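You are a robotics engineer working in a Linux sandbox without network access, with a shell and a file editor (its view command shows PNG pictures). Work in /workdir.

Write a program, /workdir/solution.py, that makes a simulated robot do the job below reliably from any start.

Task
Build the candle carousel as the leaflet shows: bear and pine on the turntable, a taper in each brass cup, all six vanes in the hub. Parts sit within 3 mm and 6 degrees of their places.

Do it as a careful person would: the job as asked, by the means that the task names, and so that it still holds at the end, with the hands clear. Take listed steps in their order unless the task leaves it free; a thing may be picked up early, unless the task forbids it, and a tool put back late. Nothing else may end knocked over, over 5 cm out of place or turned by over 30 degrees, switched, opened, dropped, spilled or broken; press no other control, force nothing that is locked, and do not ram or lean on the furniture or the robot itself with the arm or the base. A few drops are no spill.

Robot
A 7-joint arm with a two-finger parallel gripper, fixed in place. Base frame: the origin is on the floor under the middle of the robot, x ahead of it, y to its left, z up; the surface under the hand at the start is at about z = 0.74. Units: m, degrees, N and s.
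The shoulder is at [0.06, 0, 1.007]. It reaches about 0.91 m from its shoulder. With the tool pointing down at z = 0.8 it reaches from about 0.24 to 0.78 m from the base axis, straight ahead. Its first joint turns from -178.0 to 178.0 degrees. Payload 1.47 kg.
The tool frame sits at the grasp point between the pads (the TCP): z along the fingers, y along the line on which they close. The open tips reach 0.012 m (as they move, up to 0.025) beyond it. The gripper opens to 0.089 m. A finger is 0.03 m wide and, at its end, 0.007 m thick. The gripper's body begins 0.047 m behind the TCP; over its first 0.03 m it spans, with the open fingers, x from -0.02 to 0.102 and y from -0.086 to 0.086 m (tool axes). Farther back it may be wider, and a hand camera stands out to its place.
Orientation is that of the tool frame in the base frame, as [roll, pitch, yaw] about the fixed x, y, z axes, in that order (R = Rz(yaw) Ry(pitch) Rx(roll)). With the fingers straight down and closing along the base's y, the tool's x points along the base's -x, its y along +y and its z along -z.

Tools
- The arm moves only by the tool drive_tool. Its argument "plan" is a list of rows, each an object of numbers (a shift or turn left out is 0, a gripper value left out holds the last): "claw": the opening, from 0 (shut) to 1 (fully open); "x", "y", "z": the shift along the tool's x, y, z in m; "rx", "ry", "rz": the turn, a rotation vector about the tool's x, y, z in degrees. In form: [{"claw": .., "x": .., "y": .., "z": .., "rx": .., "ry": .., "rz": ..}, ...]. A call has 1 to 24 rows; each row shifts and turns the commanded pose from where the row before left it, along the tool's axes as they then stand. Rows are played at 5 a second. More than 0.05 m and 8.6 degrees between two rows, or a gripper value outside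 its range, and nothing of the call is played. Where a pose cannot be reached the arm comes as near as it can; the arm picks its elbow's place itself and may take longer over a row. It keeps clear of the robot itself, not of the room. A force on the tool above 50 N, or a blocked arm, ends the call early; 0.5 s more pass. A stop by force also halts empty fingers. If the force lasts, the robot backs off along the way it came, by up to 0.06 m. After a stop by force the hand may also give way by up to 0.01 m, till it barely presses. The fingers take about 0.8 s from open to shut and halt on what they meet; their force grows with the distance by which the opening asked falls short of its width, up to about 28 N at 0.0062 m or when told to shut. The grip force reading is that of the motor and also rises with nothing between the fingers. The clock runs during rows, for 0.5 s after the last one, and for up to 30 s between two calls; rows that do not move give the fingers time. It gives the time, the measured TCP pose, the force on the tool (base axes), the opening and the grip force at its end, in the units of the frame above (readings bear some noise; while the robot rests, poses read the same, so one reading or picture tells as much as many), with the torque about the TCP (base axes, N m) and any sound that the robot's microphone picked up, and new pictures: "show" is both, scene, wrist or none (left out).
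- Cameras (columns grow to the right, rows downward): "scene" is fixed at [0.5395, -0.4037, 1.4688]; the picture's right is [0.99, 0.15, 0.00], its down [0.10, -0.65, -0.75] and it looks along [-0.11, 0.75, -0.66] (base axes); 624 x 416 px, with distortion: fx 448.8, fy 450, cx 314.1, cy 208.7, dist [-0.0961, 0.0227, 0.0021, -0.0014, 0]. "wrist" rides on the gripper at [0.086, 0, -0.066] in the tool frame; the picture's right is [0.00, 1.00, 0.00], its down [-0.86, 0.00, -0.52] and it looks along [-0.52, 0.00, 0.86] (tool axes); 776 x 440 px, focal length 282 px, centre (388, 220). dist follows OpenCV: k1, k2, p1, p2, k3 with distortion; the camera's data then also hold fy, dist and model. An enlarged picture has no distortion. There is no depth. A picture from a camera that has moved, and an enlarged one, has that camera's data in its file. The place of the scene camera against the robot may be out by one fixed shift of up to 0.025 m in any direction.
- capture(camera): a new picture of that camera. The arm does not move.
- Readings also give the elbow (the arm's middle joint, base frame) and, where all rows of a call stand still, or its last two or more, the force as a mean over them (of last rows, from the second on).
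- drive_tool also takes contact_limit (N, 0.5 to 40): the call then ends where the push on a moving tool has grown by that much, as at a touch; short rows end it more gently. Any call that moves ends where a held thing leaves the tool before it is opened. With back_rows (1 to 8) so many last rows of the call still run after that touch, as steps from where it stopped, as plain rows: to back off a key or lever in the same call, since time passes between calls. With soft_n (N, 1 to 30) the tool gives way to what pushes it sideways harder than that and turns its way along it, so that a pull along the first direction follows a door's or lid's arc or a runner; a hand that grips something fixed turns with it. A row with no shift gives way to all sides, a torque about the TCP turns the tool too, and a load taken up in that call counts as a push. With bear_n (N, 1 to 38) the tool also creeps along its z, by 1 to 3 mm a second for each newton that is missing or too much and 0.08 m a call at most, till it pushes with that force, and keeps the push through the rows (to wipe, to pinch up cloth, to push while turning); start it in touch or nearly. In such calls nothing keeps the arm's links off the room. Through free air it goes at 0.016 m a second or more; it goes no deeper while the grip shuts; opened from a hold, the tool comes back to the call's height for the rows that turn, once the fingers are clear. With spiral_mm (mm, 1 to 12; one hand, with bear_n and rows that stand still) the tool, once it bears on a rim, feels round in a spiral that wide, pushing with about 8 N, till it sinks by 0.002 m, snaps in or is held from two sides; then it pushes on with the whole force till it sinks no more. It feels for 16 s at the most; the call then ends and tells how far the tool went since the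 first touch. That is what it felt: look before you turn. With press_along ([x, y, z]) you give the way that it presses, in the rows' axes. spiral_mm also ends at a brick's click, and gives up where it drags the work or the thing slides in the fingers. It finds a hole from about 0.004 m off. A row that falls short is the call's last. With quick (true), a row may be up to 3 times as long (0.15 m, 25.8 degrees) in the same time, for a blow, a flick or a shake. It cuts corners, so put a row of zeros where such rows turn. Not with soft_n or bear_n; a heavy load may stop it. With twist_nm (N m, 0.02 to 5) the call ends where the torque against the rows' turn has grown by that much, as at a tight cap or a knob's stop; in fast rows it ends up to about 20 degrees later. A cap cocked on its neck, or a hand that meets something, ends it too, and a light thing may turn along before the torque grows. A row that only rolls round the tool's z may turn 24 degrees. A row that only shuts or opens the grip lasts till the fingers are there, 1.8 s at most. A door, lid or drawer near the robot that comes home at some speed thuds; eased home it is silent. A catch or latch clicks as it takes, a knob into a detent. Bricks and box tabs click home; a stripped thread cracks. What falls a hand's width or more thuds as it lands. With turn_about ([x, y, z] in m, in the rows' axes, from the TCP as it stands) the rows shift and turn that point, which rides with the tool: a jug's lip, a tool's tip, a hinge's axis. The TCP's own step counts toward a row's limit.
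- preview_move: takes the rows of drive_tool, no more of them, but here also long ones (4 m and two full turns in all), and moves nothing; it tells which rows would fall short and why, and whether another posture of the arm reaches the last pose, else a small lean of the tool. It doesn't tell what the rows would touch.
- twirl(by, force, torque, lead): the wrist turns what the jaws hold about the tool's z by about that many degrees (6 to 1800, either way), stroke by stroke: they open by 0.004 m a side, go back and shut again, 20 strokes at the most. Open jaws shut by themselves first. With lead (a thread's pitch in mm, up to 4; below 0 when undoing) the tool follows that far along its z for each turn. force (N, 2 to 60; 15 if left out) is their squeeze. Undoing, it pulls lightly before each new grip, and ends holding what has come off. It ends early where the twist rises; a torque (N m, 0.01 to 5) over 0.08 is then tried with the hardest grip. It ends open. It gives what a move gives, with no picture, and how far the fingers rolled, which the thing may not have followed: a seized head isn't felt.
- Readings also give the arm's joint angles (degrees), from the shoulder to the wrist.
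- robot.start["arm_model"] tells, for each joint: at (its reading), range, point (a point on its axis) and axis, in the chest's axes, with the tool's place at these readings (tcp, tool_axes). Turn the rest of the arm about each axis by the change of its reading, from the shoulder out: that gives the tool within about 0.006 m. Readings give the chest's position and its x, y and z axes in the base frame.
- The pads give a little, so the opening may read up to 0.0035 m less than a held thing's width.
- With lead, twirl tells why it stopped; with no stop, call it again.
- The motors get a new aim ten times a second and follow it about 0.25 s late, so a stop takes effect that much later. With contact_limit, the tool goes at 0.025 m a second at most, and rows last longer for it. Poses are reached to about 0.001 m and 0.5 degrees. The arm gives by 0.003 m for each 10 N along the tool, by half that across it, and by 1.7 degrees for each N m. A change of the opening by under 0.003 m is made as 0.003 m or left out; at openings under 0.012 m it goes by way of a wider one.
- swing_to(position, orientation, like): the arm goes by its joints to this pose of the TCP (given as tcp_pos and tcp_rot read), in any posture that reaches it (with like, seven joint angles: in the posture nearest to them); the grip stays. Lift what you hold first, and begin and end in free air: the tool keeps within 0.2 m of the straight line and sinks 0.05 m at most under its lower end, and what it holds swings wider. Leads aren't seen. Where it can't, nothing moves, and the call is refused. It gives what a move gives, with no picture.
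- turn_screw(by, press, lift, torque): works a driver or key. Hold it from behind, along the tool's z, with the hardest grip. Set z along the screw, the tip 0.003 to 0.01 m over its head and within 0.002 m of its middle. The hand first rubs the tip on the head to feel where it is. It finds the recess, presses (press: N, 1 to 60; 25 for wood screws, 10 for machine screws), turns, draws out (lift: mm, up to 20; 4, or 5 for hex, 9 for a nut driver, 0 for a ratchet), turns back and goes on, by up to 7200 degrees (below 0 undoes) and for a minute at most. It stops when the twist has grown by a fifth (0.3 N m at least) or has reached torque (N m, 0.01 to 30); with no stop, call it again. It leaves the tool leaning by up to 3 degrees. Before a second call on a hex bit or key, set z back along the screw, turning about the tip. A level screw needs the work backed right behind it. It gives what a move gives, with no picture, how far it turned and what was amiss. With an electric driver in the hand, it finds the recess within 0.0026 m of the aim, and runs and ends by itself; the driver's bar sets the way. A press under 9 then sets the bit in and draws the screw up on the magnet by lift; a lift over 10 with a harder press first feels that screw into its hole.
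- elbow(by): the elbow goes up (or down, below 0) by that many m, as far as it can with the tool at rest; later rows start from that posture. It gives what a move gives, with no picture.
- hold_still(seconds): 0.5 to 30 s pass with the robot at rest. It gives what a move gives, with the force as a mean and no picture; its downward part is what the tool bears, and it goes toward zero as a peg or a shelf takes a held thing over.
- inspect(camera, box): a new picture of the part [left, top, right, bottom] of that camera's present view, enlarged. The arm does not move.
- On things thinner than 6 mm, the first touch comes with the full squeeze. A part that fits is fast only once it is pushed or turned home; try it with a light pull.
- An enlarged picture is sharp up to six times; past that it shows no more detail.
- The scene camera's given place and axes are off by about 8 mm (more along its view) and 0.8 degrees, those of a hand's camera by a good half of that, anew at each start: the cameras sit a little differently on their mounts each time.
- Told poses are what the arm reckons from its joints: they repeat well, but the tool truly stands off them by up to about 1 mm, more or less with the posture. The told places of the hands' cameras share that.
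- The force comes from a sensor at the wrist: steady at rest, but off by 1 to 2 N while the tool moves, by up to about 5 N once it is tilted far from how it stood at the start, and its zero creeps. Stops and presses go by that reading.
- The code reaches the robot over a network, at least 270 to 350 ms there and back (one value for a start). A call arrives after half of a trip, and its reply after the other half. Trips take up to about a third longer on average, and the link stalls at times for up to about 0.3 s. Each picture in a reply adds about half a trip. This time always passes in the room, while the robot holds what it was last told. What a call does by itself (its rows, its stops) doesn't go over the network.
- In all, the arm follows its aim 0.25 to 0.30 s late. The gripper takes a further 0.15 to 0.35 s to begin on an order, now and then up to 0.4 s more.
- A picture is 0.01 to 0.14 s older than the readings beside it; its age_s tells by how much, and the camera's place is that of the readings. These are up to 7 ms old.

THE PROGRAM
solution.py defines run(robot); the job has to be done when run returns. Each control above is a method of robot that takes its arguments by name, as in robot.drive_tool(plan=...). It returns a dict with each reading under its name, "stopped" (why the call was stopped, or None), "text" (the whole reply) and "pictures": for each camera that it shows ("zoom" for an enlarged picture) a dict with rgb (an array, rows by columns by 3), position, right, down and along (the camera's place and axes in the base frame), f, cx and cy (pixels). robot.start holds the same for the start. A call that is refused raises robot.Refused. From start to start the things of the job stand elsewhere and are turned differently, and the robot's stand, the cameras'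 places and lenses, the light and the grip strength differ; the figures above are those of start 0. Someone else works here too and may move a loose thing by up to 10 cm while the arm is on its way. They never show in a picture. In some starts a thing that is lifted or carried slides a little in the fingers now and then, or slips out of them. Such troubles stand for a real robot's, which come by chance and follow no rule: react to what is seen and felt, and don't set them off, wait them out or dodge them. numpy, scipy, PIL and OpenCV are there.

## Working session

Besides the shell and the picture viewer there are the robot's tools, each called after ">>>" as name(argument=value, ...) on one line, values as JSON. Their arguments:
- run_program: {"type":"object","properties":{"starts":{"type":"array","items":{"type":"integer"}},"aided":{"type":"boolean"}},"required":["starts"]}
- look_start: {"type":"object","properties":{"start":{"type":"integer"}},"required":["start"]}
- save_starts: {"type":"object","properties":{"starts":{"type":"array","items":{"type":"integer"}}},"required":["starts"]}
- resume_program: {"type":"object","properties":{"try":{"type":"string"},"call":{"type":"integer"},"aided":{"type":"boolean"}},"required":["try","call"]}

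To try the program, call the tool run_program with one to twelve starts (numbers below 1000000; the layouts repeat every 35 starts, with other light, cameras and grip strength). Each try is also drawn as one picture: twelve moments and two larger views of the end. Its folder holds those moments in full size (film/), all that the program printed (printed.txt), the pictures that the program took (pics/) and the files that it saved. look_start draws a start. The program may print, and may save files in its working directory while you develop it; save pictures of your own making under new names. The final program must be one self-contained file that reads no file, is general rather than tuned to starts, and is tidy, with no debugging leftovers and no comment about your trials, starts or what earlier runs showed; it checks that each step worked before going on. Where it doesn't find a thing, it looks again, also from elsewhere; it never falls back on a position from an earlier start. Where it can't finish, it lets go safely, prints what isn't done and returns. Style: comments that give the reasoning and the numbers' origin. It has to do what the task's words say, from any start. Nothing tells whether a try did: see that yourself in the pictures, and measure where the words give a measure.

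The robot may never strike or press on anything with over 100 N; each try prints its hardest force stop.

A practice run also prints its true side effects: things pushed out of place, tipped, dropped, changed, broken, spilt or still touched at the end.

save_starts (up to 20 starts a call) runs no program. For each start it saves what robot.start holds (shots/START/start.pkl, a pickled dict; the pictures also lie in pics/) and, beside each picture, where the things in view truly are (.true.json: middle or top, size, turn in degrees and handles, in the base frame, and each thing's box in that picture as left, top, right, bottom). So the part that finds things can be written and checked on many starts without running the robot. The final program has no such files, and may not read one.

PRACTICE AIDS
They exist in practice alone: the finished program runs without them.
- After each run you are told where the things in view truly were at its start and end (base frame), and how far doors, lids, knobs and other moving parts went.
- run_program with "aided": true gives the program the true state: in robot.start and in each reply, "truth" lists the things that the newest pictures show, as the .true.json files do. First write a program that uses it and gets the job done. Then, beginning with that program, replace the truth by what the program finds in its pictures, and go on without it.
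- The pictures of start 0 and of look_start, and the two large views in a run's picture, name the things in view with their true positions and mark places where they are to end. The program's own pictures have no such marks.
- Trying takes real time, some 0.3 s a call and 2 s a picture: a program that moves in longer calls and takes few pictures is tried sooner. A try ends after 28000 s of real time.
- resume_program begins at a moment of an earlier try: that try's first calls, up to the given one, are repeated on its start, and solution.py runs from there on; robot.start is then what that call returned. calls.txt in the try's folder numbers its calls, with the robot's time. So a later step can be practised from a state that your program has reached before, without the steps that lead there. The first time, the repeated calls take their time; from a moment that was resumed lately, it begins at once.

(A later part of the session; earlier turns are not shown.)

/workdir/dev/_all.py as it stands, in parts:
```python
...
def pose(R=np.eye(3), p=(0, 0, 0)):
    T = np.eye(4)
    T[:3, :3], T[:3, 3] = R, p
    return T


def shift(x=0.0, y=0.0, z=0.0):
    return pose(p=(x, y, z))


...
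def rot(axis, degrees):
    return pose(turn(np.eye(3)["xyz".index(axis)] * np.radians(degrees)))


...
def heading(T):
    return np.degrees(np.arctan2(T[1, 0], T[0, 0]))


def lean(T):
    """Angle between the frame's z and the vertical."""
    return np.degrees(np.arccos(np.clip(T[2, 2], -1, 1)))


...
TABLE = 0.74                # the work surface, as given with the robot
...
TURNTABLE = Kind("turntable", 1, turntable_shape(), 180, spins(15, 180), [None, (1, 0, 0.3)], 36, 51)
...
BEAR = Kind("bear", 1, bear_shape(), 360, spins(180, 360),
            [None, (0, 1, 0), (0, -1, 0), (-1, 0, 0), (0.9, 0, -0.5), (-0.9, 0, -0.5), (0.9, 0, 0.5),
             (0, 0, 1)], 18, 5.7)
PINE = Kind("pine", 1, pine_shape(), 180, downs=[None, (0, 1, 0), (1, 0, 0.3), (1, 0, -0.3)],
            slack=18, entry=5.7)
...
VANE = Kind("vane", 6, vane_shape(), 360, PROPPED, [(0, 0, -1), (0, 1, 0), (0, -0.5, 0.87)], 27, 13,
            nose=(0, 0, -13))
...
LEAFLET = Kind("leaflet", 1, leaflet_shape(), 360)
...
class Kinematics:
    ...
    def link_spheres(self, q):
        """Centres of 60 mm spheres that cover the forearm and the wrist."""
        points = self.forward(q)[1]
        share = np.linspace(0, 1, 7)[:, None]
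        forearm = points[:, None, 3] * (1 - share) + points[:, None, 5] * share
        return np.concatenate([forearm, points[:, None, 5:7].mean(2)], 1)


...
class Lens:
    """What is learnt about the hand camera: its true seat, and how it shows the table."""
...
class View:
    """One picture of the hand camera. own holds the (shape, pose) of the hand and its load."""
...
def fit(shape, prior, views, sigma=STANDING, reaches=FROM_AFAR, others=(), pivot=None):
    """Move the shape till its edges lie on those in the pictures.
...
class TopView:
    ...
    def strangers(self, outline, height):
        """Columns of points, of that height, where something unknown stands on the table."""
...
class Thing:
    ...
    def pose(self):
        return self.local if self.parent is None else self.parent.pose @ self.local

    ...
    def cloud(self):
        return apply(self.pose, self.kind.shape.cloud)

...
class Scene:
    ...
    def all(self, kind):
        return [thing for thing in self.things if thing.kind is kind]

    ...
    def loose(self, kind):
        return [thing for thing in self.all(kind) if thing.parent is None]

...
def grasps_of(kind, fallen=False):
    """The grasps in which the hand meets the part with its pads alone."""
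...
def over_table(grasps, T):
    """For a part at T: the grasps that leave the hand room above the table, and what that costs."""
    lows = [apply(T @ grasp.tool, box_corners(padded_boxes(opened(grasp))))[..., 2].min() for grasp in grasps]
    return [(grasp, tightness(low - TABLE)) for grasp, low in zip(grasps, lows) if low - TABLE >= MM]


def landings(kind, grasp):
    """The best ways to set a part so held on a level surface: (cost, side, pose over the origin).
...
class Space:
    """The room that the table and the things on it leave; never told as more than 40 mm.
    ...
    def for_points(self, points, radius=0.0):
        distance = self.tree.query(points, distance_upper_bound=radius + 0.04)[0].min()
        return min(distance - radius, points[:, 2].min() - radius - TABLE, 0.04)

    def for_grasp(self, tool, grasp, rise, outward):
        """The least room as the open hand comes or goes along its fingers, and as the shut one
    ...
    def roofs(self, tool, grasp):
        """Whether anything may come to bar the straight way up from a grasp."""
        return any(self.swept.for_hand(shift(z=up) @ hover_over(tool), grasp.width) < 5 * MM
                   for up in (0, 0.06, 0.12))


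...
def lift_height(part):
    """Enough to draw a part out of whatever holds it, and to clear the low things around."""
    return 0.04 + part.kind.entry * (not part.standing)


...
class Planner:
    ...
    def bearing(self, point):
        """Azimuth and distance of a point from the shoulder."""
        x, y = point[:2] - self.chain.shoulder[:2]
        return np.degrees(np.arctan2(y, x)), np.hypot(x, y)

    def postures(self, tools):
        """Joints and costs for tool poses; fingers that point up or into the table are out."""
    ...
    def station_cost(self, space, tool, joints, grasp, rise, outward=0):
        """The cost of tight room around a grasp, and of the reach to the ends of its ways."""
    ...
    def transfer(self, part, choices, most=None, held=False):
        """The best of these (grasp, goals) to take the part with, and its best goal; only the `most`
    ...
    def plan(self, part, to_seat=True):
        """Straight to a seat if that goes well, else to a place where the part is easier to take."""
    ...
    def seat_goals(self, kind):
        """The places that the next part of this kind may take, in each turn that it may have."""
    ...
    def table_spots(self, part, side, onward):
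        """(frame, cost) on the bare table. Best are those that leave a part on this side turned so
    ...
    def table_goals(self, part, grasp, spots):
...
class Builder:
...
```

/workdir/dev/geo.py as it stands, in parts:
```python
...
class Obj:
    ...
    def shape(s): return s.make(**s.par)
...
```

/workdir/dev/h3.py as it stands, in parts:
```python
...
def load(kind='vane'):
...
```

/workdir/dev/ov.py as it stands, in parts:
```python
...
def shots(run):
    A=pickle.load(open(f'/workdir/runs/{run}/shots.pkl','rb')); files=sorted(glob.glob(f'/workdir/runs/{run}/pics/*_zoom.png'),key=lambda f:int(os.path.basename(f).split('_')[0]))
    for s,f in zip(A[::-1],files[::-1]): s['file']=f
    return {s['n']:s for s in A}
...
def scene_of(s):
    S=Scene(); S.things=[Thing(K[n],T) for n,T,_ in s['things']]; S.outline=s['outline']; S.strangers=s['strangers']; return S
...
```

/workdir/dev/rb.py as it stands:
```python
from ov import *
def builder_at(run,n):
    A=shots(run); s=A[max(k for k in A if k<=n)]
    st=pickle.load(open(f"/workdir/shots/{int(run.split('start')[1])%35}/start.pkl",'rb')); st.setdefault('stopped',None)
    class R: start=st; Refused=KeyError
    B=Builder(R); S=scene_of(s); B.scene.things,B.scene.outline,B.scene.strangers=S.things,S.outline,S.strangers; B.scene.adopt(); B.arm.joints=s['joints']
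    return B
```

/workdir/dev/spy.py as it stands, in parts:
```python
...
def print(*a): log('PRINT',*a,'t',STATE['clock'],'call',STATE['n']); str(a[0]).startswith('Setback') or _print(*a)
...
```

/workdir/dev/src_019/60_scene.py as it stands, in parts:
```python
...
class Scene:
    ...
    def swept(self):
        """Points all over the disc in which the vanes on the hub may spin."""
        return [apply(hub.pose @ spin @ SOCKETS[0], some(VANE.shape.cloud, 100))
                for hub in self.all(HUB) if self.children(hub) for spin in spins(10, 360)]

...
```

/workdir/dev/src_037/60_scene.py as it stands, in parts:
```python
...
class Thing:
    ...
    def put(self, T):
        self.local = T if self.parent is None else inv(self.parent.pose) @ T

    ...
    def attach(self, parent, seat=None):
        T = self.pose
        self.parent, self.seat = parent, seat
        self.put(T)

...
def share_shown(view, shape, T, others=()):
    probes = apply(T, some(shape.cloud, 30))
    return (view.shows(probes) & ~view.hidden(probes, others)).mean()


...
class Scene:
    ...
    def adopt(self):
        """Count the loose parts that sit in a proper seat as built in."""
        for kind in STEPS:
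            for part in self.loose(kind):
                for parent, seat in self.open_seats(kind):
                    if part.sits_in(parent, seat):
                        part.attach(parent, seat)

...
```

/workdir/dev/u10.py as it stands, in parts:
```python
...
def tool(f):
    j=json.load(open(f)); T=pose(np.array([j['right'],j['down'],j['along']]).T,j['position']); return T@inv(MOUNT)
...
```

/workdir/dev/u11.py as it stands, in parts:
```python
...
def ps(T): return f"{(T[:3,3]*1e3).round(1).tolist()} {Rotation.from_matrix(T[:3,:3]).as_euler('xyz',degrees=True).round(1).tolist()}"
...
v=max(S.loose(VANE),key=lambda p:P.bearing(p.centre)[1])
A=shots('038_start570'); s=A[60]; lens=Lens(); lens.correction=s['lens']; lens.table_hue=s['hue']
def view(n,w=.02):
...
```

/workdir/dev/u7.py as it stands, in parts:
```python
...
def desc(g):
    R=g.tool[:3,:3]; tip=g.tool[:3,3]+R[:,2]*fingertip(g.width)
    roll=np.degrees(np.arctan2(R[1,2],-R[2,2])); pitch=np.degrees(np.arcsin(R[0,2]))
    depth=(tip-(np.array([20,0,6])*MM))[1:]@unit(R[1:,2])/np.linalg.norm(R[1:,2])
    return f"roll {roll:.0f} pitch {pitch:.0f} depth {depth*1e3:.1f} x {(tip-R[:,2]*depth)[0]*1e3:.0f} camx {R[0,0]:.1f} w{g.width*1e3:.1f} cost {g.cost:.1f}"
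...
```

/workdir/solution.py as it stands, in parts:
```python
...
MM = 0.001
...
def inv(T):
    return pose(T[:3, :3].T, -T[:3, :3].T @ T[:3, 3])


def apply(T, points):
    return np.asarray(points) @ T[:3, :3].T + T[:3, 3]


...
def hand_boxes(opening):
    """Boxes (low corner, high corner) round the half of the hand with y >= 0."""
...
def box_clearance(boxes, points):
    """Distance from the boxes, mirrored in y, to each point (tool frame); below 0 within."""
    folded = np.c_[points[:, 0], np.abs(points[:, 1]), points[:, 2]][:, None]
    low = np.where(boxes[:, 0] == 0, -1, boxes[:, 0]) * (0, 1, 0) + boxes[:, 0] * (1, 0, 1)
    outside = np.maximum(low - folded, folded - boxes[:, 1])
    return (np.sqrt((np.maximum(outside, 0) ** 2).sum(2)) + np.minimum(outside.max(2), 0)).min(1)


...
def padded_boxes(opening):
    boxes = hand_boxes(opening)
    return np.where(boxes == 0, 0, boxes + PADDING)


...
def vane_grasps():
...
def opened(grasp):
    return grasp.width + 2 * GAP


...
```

```bash
cd /workdir; cat >> dev/u11.py <<'EOF'
print('whole plans')
onward=functools.lru_cache(None)(lambda side:P.onward(v,side)); spots=functools.lru_cache(None)(lambda side:P.table_spots(v,side,onward(side).grasp))
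for (g,t),c in zip(G,C):
    if c<np.inf:
        r=P.transfer(v,[(g,P.table_goals(v,g,spots))],80); print(desc(g),f'total {r.cost:.1f}',r.goal and f'goal {r.goal.cost:.1f} {ps(r.goal.pose)}',[round(x[0],1) for x in landings(VANE,g)])
EOF
OMP_NUM_THREADS=1 dev/py u11.py 631 634 | sed -n '/whole/,$p'; grep -n "random\|rng" src/*.py | head; sed -n '/^def some/,/^def /p' src/10_geometry.py
```

```text
whole plans
roll 56 pitch 16 depth 2.0 x 20 camx 1.0 w14.3 cost 8.9 total 13.6 goal 1.4 [96.9, 606.9, 760.2] [-40.7, 11.6, -34.0] [np.float64(0.2), np.float64(0.7)]
roll 56 pitch 16 depth 0.5 x 20 camx 1.0 w14.3 cost 10.3 total 14.1 goal 0.9 [113.8, 535.9, 752.5] [-32.0, 8.7, 57.5] [np.float64(0.2), np.float64(0.7)]
roll 66 pitch 8 depth 3.5 x 20 camx 1.0 w14.1 cost 6.4 total 11.2 goal 1.5 [113.1, 536.4, 755.4] [-41.1, 8.8, 56.1] [np.float64(0.8), np.float64(1.0)]
roll 66 pitch 0 depth 2.0 x 20 camx 1.0 w14.1 cost 7.7 total 14.7 goal 1.6 [113.1, 536.2, 752.0] [-40.9, 6.6, 56.3] [np.float64(0.9), np.float64(1.1)]
roll 66 pitch 8 depth 2.0 x 20 camx 1.0 w14.1 cost 7.7 total 10.9 goal 1.5 [113.1, 536.4, 755.4] [-41.1, 8.8, 56.1] [np.float64(0.5), np.float64(0.8)]
roll 66 pitch 0 depth 0.5 x 20 camx 1.0 w14.1 cost 9.0 total 13.4 goal 1.6 [113.1, 536.2, 751.8] [-40.9, 6.6, 56.3] [np.float64(0.7), np.float64(0.8)]
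roll 66 pitch 8 depth 0.5 x 20 camx 1.0 w14.1 cost 9.0 total 11.3 goal 1.5 [113.1, 536.4, 755.4] [-41.1, 8.8, 56.1] [np.float64(0.3), np.float64(0.8)]
roll 66 pitch -8 depth 0.5 x 14 camx 1.0 w14.1 cost 9.2 total 14.9 goal 1.6 [113.2, 536.0, 751.6] [-40.2, 4.8, 56.5] [np.float64(0.8), np.float64(1.0)]
roll 80 pitch 16 depth 0.5 x 24 camx 1.0 w13.2 cost 6.9 total 13.5 goal 2.1 [651.1, 78.3, 758.7] [-40.9, 10.7, 176.0] [np.float64(1.0), np.float64(1.5)]
roll 56 pitch 16 depth 0.5 x 20 camx -1.0 w14.3 cost 7.8 total 11.6 goal 1.1 [140.8, 631.3, 752.5] [-32.0, 8.7, -92.5] [np.float64(0.2), np.float64(0.7)]
roll 66 pitch 8 depth 3.5 x 20 camx -1.0 w14.1 cost 3.9 total 8.7 goal 1.7 [141.7, 631.2, 755.4] [-41.1, 8.8, -93.9] [np.float64(0.8), np.float64(1.0)]
roll 66 pitch 0 depth 2.0 x 20 camx -1.0 w14.1 cost 5.2 total 12.2 goal 1.7 [141.5, 631.4, 752.0] [-40.9, 6.6, -93.7] [np.float64(0.9), np.float64(1.1)]
roll 66 pitch 8 depth 2.0 x 20 camx -1.0 w14.1 cost 5.2 total 8.4 goal 1.7 [141.7, 631.2, 755.4] [-41.1, 8.8, -93.9] [np.float64(0.5), np.float64(0.8)]
roll 66 pitch 0 depth 0.5 x 20 camx -1.0 w14.1 cost 6.5 total 10.9 goal 1.7 [141.5, 631.4, 751.8] [-40.9, 6.6, -93.7] [np.float64(0.7), np.float64(0.8)]
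roll 66 pitch 8 depth 0.5 x 20 camx -1.0 w14.1 cost 6.5 total 8.8 goal 1.7 [141.7, 631.2, 755.4] [-41.1, 8.8, -93.9] [np.float64(0.3), np.float64(0.8)]
roll 66 pitch -8 depth 0.5 x 14 camx -1.0 w14.1 cost 6.7 total 12.6 goal 1.8 [167.0, 624.0, 751.6] [-40.2, 4.8, -123.5] [np.float64(0.8), np.float64(1.0)]
roll 80 pitch 16 depth 0.5 x 24 camx -1.0 w13.2 cost 4.4 total 11.0 goal 2.1 [651.1, 78.3, 758.7] [-40.9, 10.7, 176.0] [np.float64(1.0), np.float64(1.5)]
```

```bash
cd /workdir; dev/py - <<'EOF'
from u7 import *
for g in vane_grasps():
    d=desc(g)
    if (d.startswith('roll 66 pitch 8 ') or d.startswith('roll 66 pitch 0 ') or d.startswith('roll 66 pitch -0 ')) and 'camx -1' in d:
        p=apply(inv(g.tool),VANE.shape.cloud); p=p[p[:,2]<.03]
        print(d,round(box_clearance(hand_boxes(g.width+2.4*MM),p).min()*1e3,4),round(box_clearance(padded_boxes(opened(g))[2:],p).min()*1e3,2))
print(len(VANE.shape.cloud))
EOF
sed -n '/def done/,/def resting/p' src/20_shape.py; grep -n "def some" -A4 src/*.py; diff <(sed -n '/^def vane_shape/,/^def /p' runs/030_start395/solution.py) <(sed -n '/^def vane_shape/,/^def /p' solution.py) && echo shape same
```

```text
roll 66 pitch 0 depth 3.5 x 20 camx -1.0 w14.1 cost 3.9 1.0 23.66
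roll 66 pitch 8 depth 3.5 x 20 camx -1.0 w14.1 cost 3.9 0.8741 22.72
roll 66 pitch 0 depth 2.0 x 20 camx -1.0 w14.1 cost 5.2 1.0 25.15
roll 66 pitch 8 depth 2.0 x 20 camx -1.0 w14.1 cost 5.2 0.8741 24.15
roll 66 pitch 0 depth 0.5 x 20 camx -1.0 w14.1 cost 6.5 1.0 26.63
roll 66 pitch 8 depth 0.5 x 20 camx -1.0 w14.1 cost 6.5 0.8741 25.59
roll 66 pitch 0 depth 3.5 x 24 camx -1.0 w14.1 cost 4.1 -0.1696 23.29
roll 66 pitch 8 depth 3.5 x 24 camx -1.0 w14.1 cost 4.1 -0.1696 22.69
roll 66 pitch 0 depth 2.0 x 24 camx -1.0 w14.1 cost 5.3 -0.1696 24.74
roll 66 pitch 8 depth 2.0 x 24 camx -1.0 w14.1 cost 5.3 -0.1696 24.13
roll 66 pitch 0 depth 0.5 x 24 camx -1.0 w14.1 cost 6.6 -0.1696 26.16
roll 66 pitch 8 depth 0.5 x 24 camx -1.0 w14.1 cost 6.6 -0.1696 25.57
roll 66 pitch 0 depth 3.5 x 14 camx -1.0 w14.1 cost 4.1 -2.6469 24.66
roll 66 pitch 8 depth 3.5 x 14 camx -1.0 w14.1 cost 4.1 -3.3025 22.53
roll 66 pitch 0 depth 2.0 x 14 camx -1.0 w14.1 cost 5.4 -1.8016 26.1
roll 66 pitch 8 depth 2.0 x 14 camx -1.0 w14.1 cost 5.4 -2.7111 23.97
roll 66 pitch 0 depth 0.5 x 14 camx -1.0 w14.1 cost 6.7 -0.3151 27.54
roll 66 pitch 8 depth 0.5 x 14 camx -1.0 w14.1 cost 6.7 -1.8016 25.43
1503
    def done(self, spacing=2.5):
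        """Work out the solids' planes, and a cloud of surface points `spacing` mm apart."""
        self.edges = np.vstack(self.rows) if self.rows else np.zeros((0, 16))
        hulls = [ConvexHull(points) for points in self.hulls]
        planes = [np.unique(hull.equations.round(6), axis=0) for hull in hulls]
        self.planes = np.vstack(planes)
        self.first_plane = np.cumsum([0] + [len(p) for p in planes[:-1]])
        self.corners = np.vstack(self.hulls)
        self.centre = (self.corners.min(0) + self.corners.max(0)) / 2
        self.radius = np.linalg.norm(self.corners - self.centre, axis=1).max()
        if spacing:
            skins = [skin(hull, spacing * MM) for hull in hulls]
            middles, counts = [s.mean(0) for s in skins], [len(s) for s in skins]
            self.mass_centre = np.average([(s.min(0) + s.max(0)) / 2 for s in skins], axis=0,
                                          weights=[hull.volume for hull in hulls])
            self.cloud = np.vstack(skins)
            self.core = 0.6 * self.cloud + 0.4 * np.repeat(middles, counts, axis=0)
            self.cloud_colours = np.repeat(self.hull_colours, counts)
        return self

    def resting(self, down):
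src/50_vision.py:347:def some(rows, count):
src/50_vision.py-348-    return rows[np.linspace(0, len(rows) - 1, min(len(rows), count)).astype(int)]
src/50_vision.py-349-
src/50_vision.py-350-
src/50_vision.py-351-Template = collections.namedtuple("Template", "within colours outside rim normals")
shape same
```

```bash
cd /workdir; sed -n '1060,1082p' runs/027_start290/log.txt | cut -c1-170; cat > dev/u12.py <<'EOF'
from u7 import *
def ps(T): return f"{(T[:3,3]*1e3).round(1).tolist()} {Rotation.from_matrix(T[:3,:3]).as_euler('xyz',degrees=True).round(1).tolist()}"
B=builder_at(sys.argv[1],int(sys.argv[2])); P=B.planner; S=B.scene
v=max(S.loose(VANE),key=lambda p:P.bearing(p.centre)[1]); print(ps(v.pose),'leaflet',[ps(l.pose) for l in S.all(LEAFLET)],len(S.strangers),np.unique((S.strangers[:,:2]*20).round(),axis=0)*50)
G=over_table(grasps_of(VANE,lean(v.pose)>45),v.pose); sp=Space(S,v)
tools=v.pose@np.array([g.tool for g,_ in G]); J,C=P.postures(tools)
for (g,t),T,j,c in zip(G,tools,J,C):
    if c<np.inf: print(desc(g),round(c,1),round(t,1),round(P.station_cost(sp,T,j,g,lift_height(v)),1),sp.roofs(T,g))
EOF
n=$(sed -n '1040,1070p' runs/027_start290/log.txt | grep -o '#[0-9]*' | tail -1 | tr -d '#'); OMP_NUM_THREADS=1 dev/py u12.py 027_start290 $n
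```

```text
    refit vane s0.82 seen2.5/3 moved [ 0.1 -0.2  0.8] 0.2deg misfit 0.8mm 3.2deg TRUTH d[ 0.1 -0.   0.7] yaw -0 tilt 4/4 0.1s
    refit taper s0.77 seen0.9/3 moved [-0.2 -0.2  0.1] 0.5deg misfit 0.5mm 0.3deg TRUTH d[0.2 0.2 0.7] yaw 0 tilt 0/0 0.0s
    refit taper s0.65 seen1.1/3 moved [-0.3  0.2  0.1] 0.3deg misfit 0.4mm 0.1deg TRUTH d[-0.1 -0.4  0.7] yaw 0 tilt 0/0 0.0s
    refit taper s0.83 seen0.9/3 moved [ 0.1 -0.4  0.1] 0.6deg misfit 0.2mm 0.3deg TRUTH d[-0.3  0.2  0.6] yaw 0 tilt 0/0 0.0s
    refit vane holder s0.69 seen3.1/10 moved [0.3 0.1 0.3] 0.1deg  TRUTH d[ 282.1 -255.3    0.4] yaw 172 tilt 0/0 0.1s
    refit vane holder s0.81 seen2.1/10 moved [-0.7 -0.7  0.2] 0.2deg  TRUTH d[ 0.1 -0.2  0.2] yaw 0 tilt 0/0 0.1s
    refit candle block s0.76 seen4.8/10 moved [-0.6 -0.1  0.3] 0.0deg   0.1s
    refit vane s0.76 seen3.8/10 moved [-0.4 -1.6  0.5] 3.3deg  TRUTH d[-0.3 -0.3  1.5] yaw -0 tilt 37/33 0.1s
    search leaflet effort0 +1 2s ['[681.4, 638.3, 740.0] [0.0, 0.0, -42.0]']
  surveyed 11s missing [] strangers 76
STEP vane t 1234.8 call 620
    plan vane cost 16.8 2.3s grasp [16.6, -22.1, 15.9] [-113.8, -3.2, -7.3] w14.1 TABLE [113.3, 536.4, 755.4] [-41.1, 8.8, 56.1]
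  study vane [780.3, 383.3, 753.2] [-35.9, 7.8, -54.1]
      #621 swing t1243.2 n0 [0.7162, 0.2974, 0.9874] [-179.8, -9.6, 24.5] w0.0188 F[-0.4, 0.0, -0.2] q[24, 50, 0, 42, 0, 78, 0] ''
      #622 swing t1244.7 n0 [0.7426, 0.3118, 0.8633] [180.0, -9.9, 24.5] w0.0188 F[-0.6, 0.6, -0.1] q[25, 61, 0, 43, 0, 66, 0] ''
      #623 inspect [0, 0, 776, 440]
      #624 inspect [283, 32, 492, 151]
      #625 swing t1248.7 n0 [0.7398, 0.1901, 0.8583] [179.8, -49.8, 24.5] w0.0188 F[-0.3, 0.3, -0.2] q[1, 39, 10, 108, -28, -16, 12] ''
      #626 inspect [0, 0, 776, 440]
      #627 inspect [176, 111, 343, 205]
    refit vane s0.74 seen3.6/4 moved [ 0.6  0.5 -1.1] 3.1deg  TRUTH d[ 0.2  0.2 -0. ] yaw -0 tilt 34/33 0.1s
    plan vane cost 20.3 4.1s grasp [20.0, -22.4, 16.0] [-114.0, 0.0, 0.0] w14.1 TABLE [113.3, 536.2, 751.8] [-40.9, 6.6, 56.3]
  take
[780.7, 384.9, 752.8] [-32.9, 8.8, -54.8] leaflet ['[681.4, 638.3, 740.0] [0.0, 0.0, -42.0]'] 0 []
roll 56 pitch 16 depth 0.5 x 20 camx 1.0 w14.3 cost 10.3 2.1 0.0 inf False
roll 66 pitch 8 depth 3.5 x 20 camx 1.0 w14.1 cost 6.4 0.1 3.4 inf False
roll 66 pitch 8 depth 2.0 x 20 camx 1.0 w14.1 cost 7.7 0.1 1.8 inf False
roll 66 pitch 0 depth 0.5 x 20 camx 1.0 w14.1 cost 9.0 0.1 2.4 2.4 False
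roll 66 pitch 8 depth 0.5 x 20 camx 1.0 w14.1 cost 9.0 0.1 0.7 inf False
roll 66 pitch -8 depth 0.5 x 14 camx 1.0 w14.1 cost 9.2 0.2 3.4 3.5 False
roll 56 pitch 16 depth 0.5 x 20 camx -1.0 w14.3 cost 7.8 2.2 0.0 inf False
roll 66 pitch 8 depth 3.5 x 20 camx -1.0 w14.1 cost 3.9 0.1 3.4 inf False
roll 66 pitch 8 depth 2.0 x 20 camx -1.0 w14.1 cost 5.2 0.1 1.8 inf False
roll 66 pitch 0 depth 0.5 x 20 camx -1.0 w14.1 cost 6.5 0.1 2.4 2.4 False
roll 66 pitch 8 depth 0.5 x 20 camx -1.0 w14.1 cost 6.5 0.1 0.7 inf False
roll 66 pitch -8 depth 0.5 x 14 camx -1.0 w14.1 cost 6.7 0.2 3.4 3.5 False
```

```bash
cd /workdir; cat >> dev/u12.py <<'EOF'
for (g,t),T,j,c in zip(G,tools,J,C):
    if c<np.inf and g.tool[0,0]<0:
        Lk=P.chain.link_spheres(j[None])[0]; d,i=sp.tree.query(Lk); k=d.argmin()
        print(desc(g),'hand',round(sp.for_grasp(T,g,lift_height(v),0)*1e3,1),'links',round(sp.for_points(Lk,.06)*1e3,1),'swept',round(sp.swept.for_points(Lk,.06)*1e3,1),(Lk[k]*1e3).round(),(sp.cloud[i[k]]*1e3).round())
EOF
OMP_NUM_THREADS=1 dev/py u12.py 027_start290 627 | grep links
```

```text
roll 66 pitch 0 depth 3.5 x 20 camx -1.0 w14.1 cost 3.9 hand 1.3 links 19.9 swept 15.9 [533. 211. 988.] [502. 255. 930.]
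roll 66 pitch 8 depth 3.5 x 20 camx -1.0 w14.1 cost 3.9 hand 3.1 links 9.8 swept 4.8 [522. 225. 989.] [502. 255. 930.]
roll 66 pitch 0 depth 2.0 x 20 camx -1.0 w14.1 cost 5.2 hand 2.6 links 21.2 swept 17.1 [533. 210. 990.] [502. 255. 930.]
roll 66 pitch 8 depth 2.0 x 20 camx -1.0 w14.1 cost 5.2 hand 4.4 links 11.1 swept 6.1 [521. 224. 991.] [502. 255. 930.]
roll 66 pitch 0 depth 0.5 x 20 camx -1.0 w14.1 cost 6.5 hand 3.9 links 22.4 swept 18.3 [532. 210. 992.] [502. 255. 930.]
roll 66 pitch 8 depth 0.5 x 20 camx -1.0 w14.1 cost 6.5 hand 5.7 links 12.5 swept 7.4 [521. 224. 992.] [502. 255. 930.]
roll 66 pitch 28 depth 0.5 x 24 camx -0.9 w14.1 cost 6.6 hand 1.2 links -5.4 swept -13.7 [506. 260. 988.] [498. 271. 935.]
roll 66 pitch -8 depth 0.5 x 14 camx -1.0 w14.1 cost 6.7 hand 2.9 links 32.8 swept 28.9 [545. 197. 987.] [502. 255. 930.]
roll 80 pitch 8 depth 0.5 x 24 camx -1.0 w13.2 cost 4.4 hand 1.7 links -19.4 swept -19.4 [538. 237. 933.] [503. 256. 927.]
roll 80 pitch 16 depth 0.5 x 24 camx -1.0 w13.2 cost 4.4 hand 1.3 links -20.8 swept -23.4 [537. 237. 932.] [503. 256. 927.]
```

```bash
cd /workdir; grep -n "def share_shown" -A8 src/*.py; grep -n "def left_its_place" -A14 src/60_scene.py; sed -n 5,14p src/60_scene.py; cat > dev/u13.py <<'EOF'
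from u7 import *
def ps(T): return f"{(T[:3,3]*1e3).round(1).tolist()} {Rotation.from_matrix(T[:3,:3]).as_euler('xyz',degrees=True).round(1).tolist()}"
st=pickle.load(open('/workdir/shots/10/start.pkl','rb')); st.setdefault('stopped',None)
class R: start=st; Refused=KeyError
B=Builder(R); P=B.planner; S=B.scene; s=shots('038_start570')[60]; S0=scene_of(s); S.things,S.outline,S.strangers=S0.things,S0.outline,S0.strangers; S.adopt()
for k in (TURNTABLE,BEAR):
    part=S.loose(k)[0]; g=min(P.seat_goals(k),key=lambda g:g.cost); part.put(g.pose); part.attach(*g.home)
lens=Lens(); lens.table_hue=s['hue']
def view(n,w=.02):
    f=f'/workdir/runs/037_start535/pics/{n}_zoom'; j=json.load(open(f+'.json')); j['rgb']=cv2.imread(f+'.png')[:,:,::-1].copy()
    return View({k:np.array(x) for k,x in j.items()},w,lens)
p=S.loose(PINE)[0]; rest=shift(*-apply(PINE.rests[1],PINE.shape.centre)[:2])@PINE.rests[1]
V=[view(351)]
F=max((fit(PINE.shape,shift(.214+dx,.765+dy,TABLE)@rot('z',a)@rest,V) for a in range(0,360,15) for dx in (-.004,.004) for dy in (-.004,.004)),key=merit); p.put(F.pose); print(F.support,ps(F.pose))
v=view(357,0); print('share shown in 357',share_shown(v,*p.body),'in 351',share_shown(V[0],*p.body))
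for i in range(5):
    pl=P.plan(p)
    if pl.grasp is None: print('NONE'); break
    print(f'{pl.cost:.1f} take',ps(p.pose@pl.grasp.tool),f'w{pl.grasp.width*1e3:.0f}','put',ps(pl.goal.pose@pl.grasp.tool),'seat' if pl.goal.home else 'table',flush=True)
    if pl.goal.home: break
    p.put(pl.goal.pose); j=max(range(len(PINE.rests)),key=lambda j:PINE.rests[j][2,:3]@p.pose[2,:3]); rs=PINE.rests[j]; print('  rest',j)
    rs=rot("z", heading(p.pose @ inv(rs))) @ rs; p.put(shift(*(p.centre - apply(rs, PINE.shape.centre))[:2], TABLE) @ rs)
EOF
OMP_NUM_THREADS=1 dev/py u13.py
```

```text
src/60_scene.py:88:def share_shown(view, shape, T, others=()):
src/60_scene.py-89-    probes = apply(T, some(shape.cloud, 30))
src/60_scene.py-90-    return (view.shows(probes) & ~view.hidden(probes, others)).mean()
src/60_scene.py-91-
src/60_scene.py-92-
src/60_scene.py-93-def telling_views(views, shape, T, most=5):
src/60_scene.py-94-    """The views that show the most of the shape, and show it largest."""
src/60_scene.py-95-    def worth(view):
src/60_scene.py-96-        distance = np.linalg.norm(view.camera[:3, 3] - apply(T, shape.centre))
226:    def left_its_place(self, thing, view):
227-        """Whether the picture shows bare table where a quarter or more of the thing should be."""
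228-        probes = apply(thing.pose, some(thing.kind.shape.core, 120))
229-        probes = probes[view.shows(probes) & ~view.hidden(probes, [])]
230-        if len(probes) < 50:
231-            return False
232-        # Bare for 3 mm around, so that a thin thing need not be placed exactly.
233-        pixels, depth = view.project(probes)
234-        bare = cv2.distanceTransform((view.colour_map("table") > 127).astype(np.uint8), cv2.DIST_L2, 3)
235-        return (bare[tuple(pixels[:, ::-1].round().astype(int).T)] > 3 * MM * view.f / depth).mean() > 0.25
236-
237-    def best_fit(self, kind, T, views, others, sigma=STANDING, enough=1.0):
238-        """Fit from T and from the poses that could be mistaken for it, till one is good enough."""
239-        views, best = telling_views(views, kind.shape, T), Fit(T, 0.0, 0.0)
240-        for doubt in kind.doubts:
# ---------------------------------------------------------------------------

# The share of its edges that the pictures bear out: about a quarter for a wrong pose, a half for
# a small dark thing from afar, three quarters from close by.
FOUND, SURE = 0.4, 0.65
# With less than this share of its edges in sight, a thing that spins freely cannot be placed.
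GLIMPSE = 0.35
# How a thing is searched for: by colour as it usually stands, by its edges where it lies on
# something of its own colour, on any of its sides, and leaning any way.
USUAL, ON_WOOD, FALLEN, ASKEW = range(4)
0.495885675307998 [191.4, 737.4, 755.2] [-99.9, 11.1, -32.2]
share shown in 357 0.0 in 351 1.0
28.1 take [205.5, 752.2, 775.8] [-168.2, -19.7, 53.8] w38 put [105.9, 551.7, 782.3] [-173.0, -12.0, 104.1] table
  rest 1
17.8 take [109.4, 547.2, 775.9] [-167.8, 24.4, 112.1] w38 put [571.4, 40.0, 768.2] [180.0, -57.0, 0.0] table
  rest 0
1.2 take [600.1, 59.2, 785.1] [180.0, 33.0, 90.0] w8 put [451.7, 324.5, 819.4] [179.9, 33.0, 44.0] seat
```

```bash
cd /workdir && md5sum solution.py dev/solution_037.py && diff -r src dev/src_037; wc -l src/*.py
```

```text
1e0e0b86ccad42a0d35241514869946b  solution.py
1e0e0b86ccad42a0d35241514869946b  dev/solution_037.py
diff -r src/70_planning.py dev/src_037/70_planning.py
99,100c99
<     # Far out the fingers lean outward, so from beyond its foot if that points to the robot.
<     pitches = fan(*range(30, {HUB: 181, BEAR: 181, PINE: 151}.get(kind, 106), 15))
---
>     pitches = fan(*range(30, 181 if kind in (HUB, BEAR) else 106, 15))
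105c104
<             yield from pinches((0, 0, height), around, 18, fan(70, 90, 110, 130), (6, 2), (0, 10, -10), 1, False)
---
>             yield from pinches((0, 0, height), around, 18, fan(70, 90, 110), (6, 2), (0, 10, -10), 1, False)
    28 src/00_head.py
    67 src/10_geometry.py
   172 src/20_shape.py
   173 src/30_kit.py
   237 src/40_arm.py
   548 src/50_vision.py
   465 src/60_scene.py
   642 src/70_planning.py
   250 src/80_lookout.py
   367 src/90_builder.py
  2949 total
```

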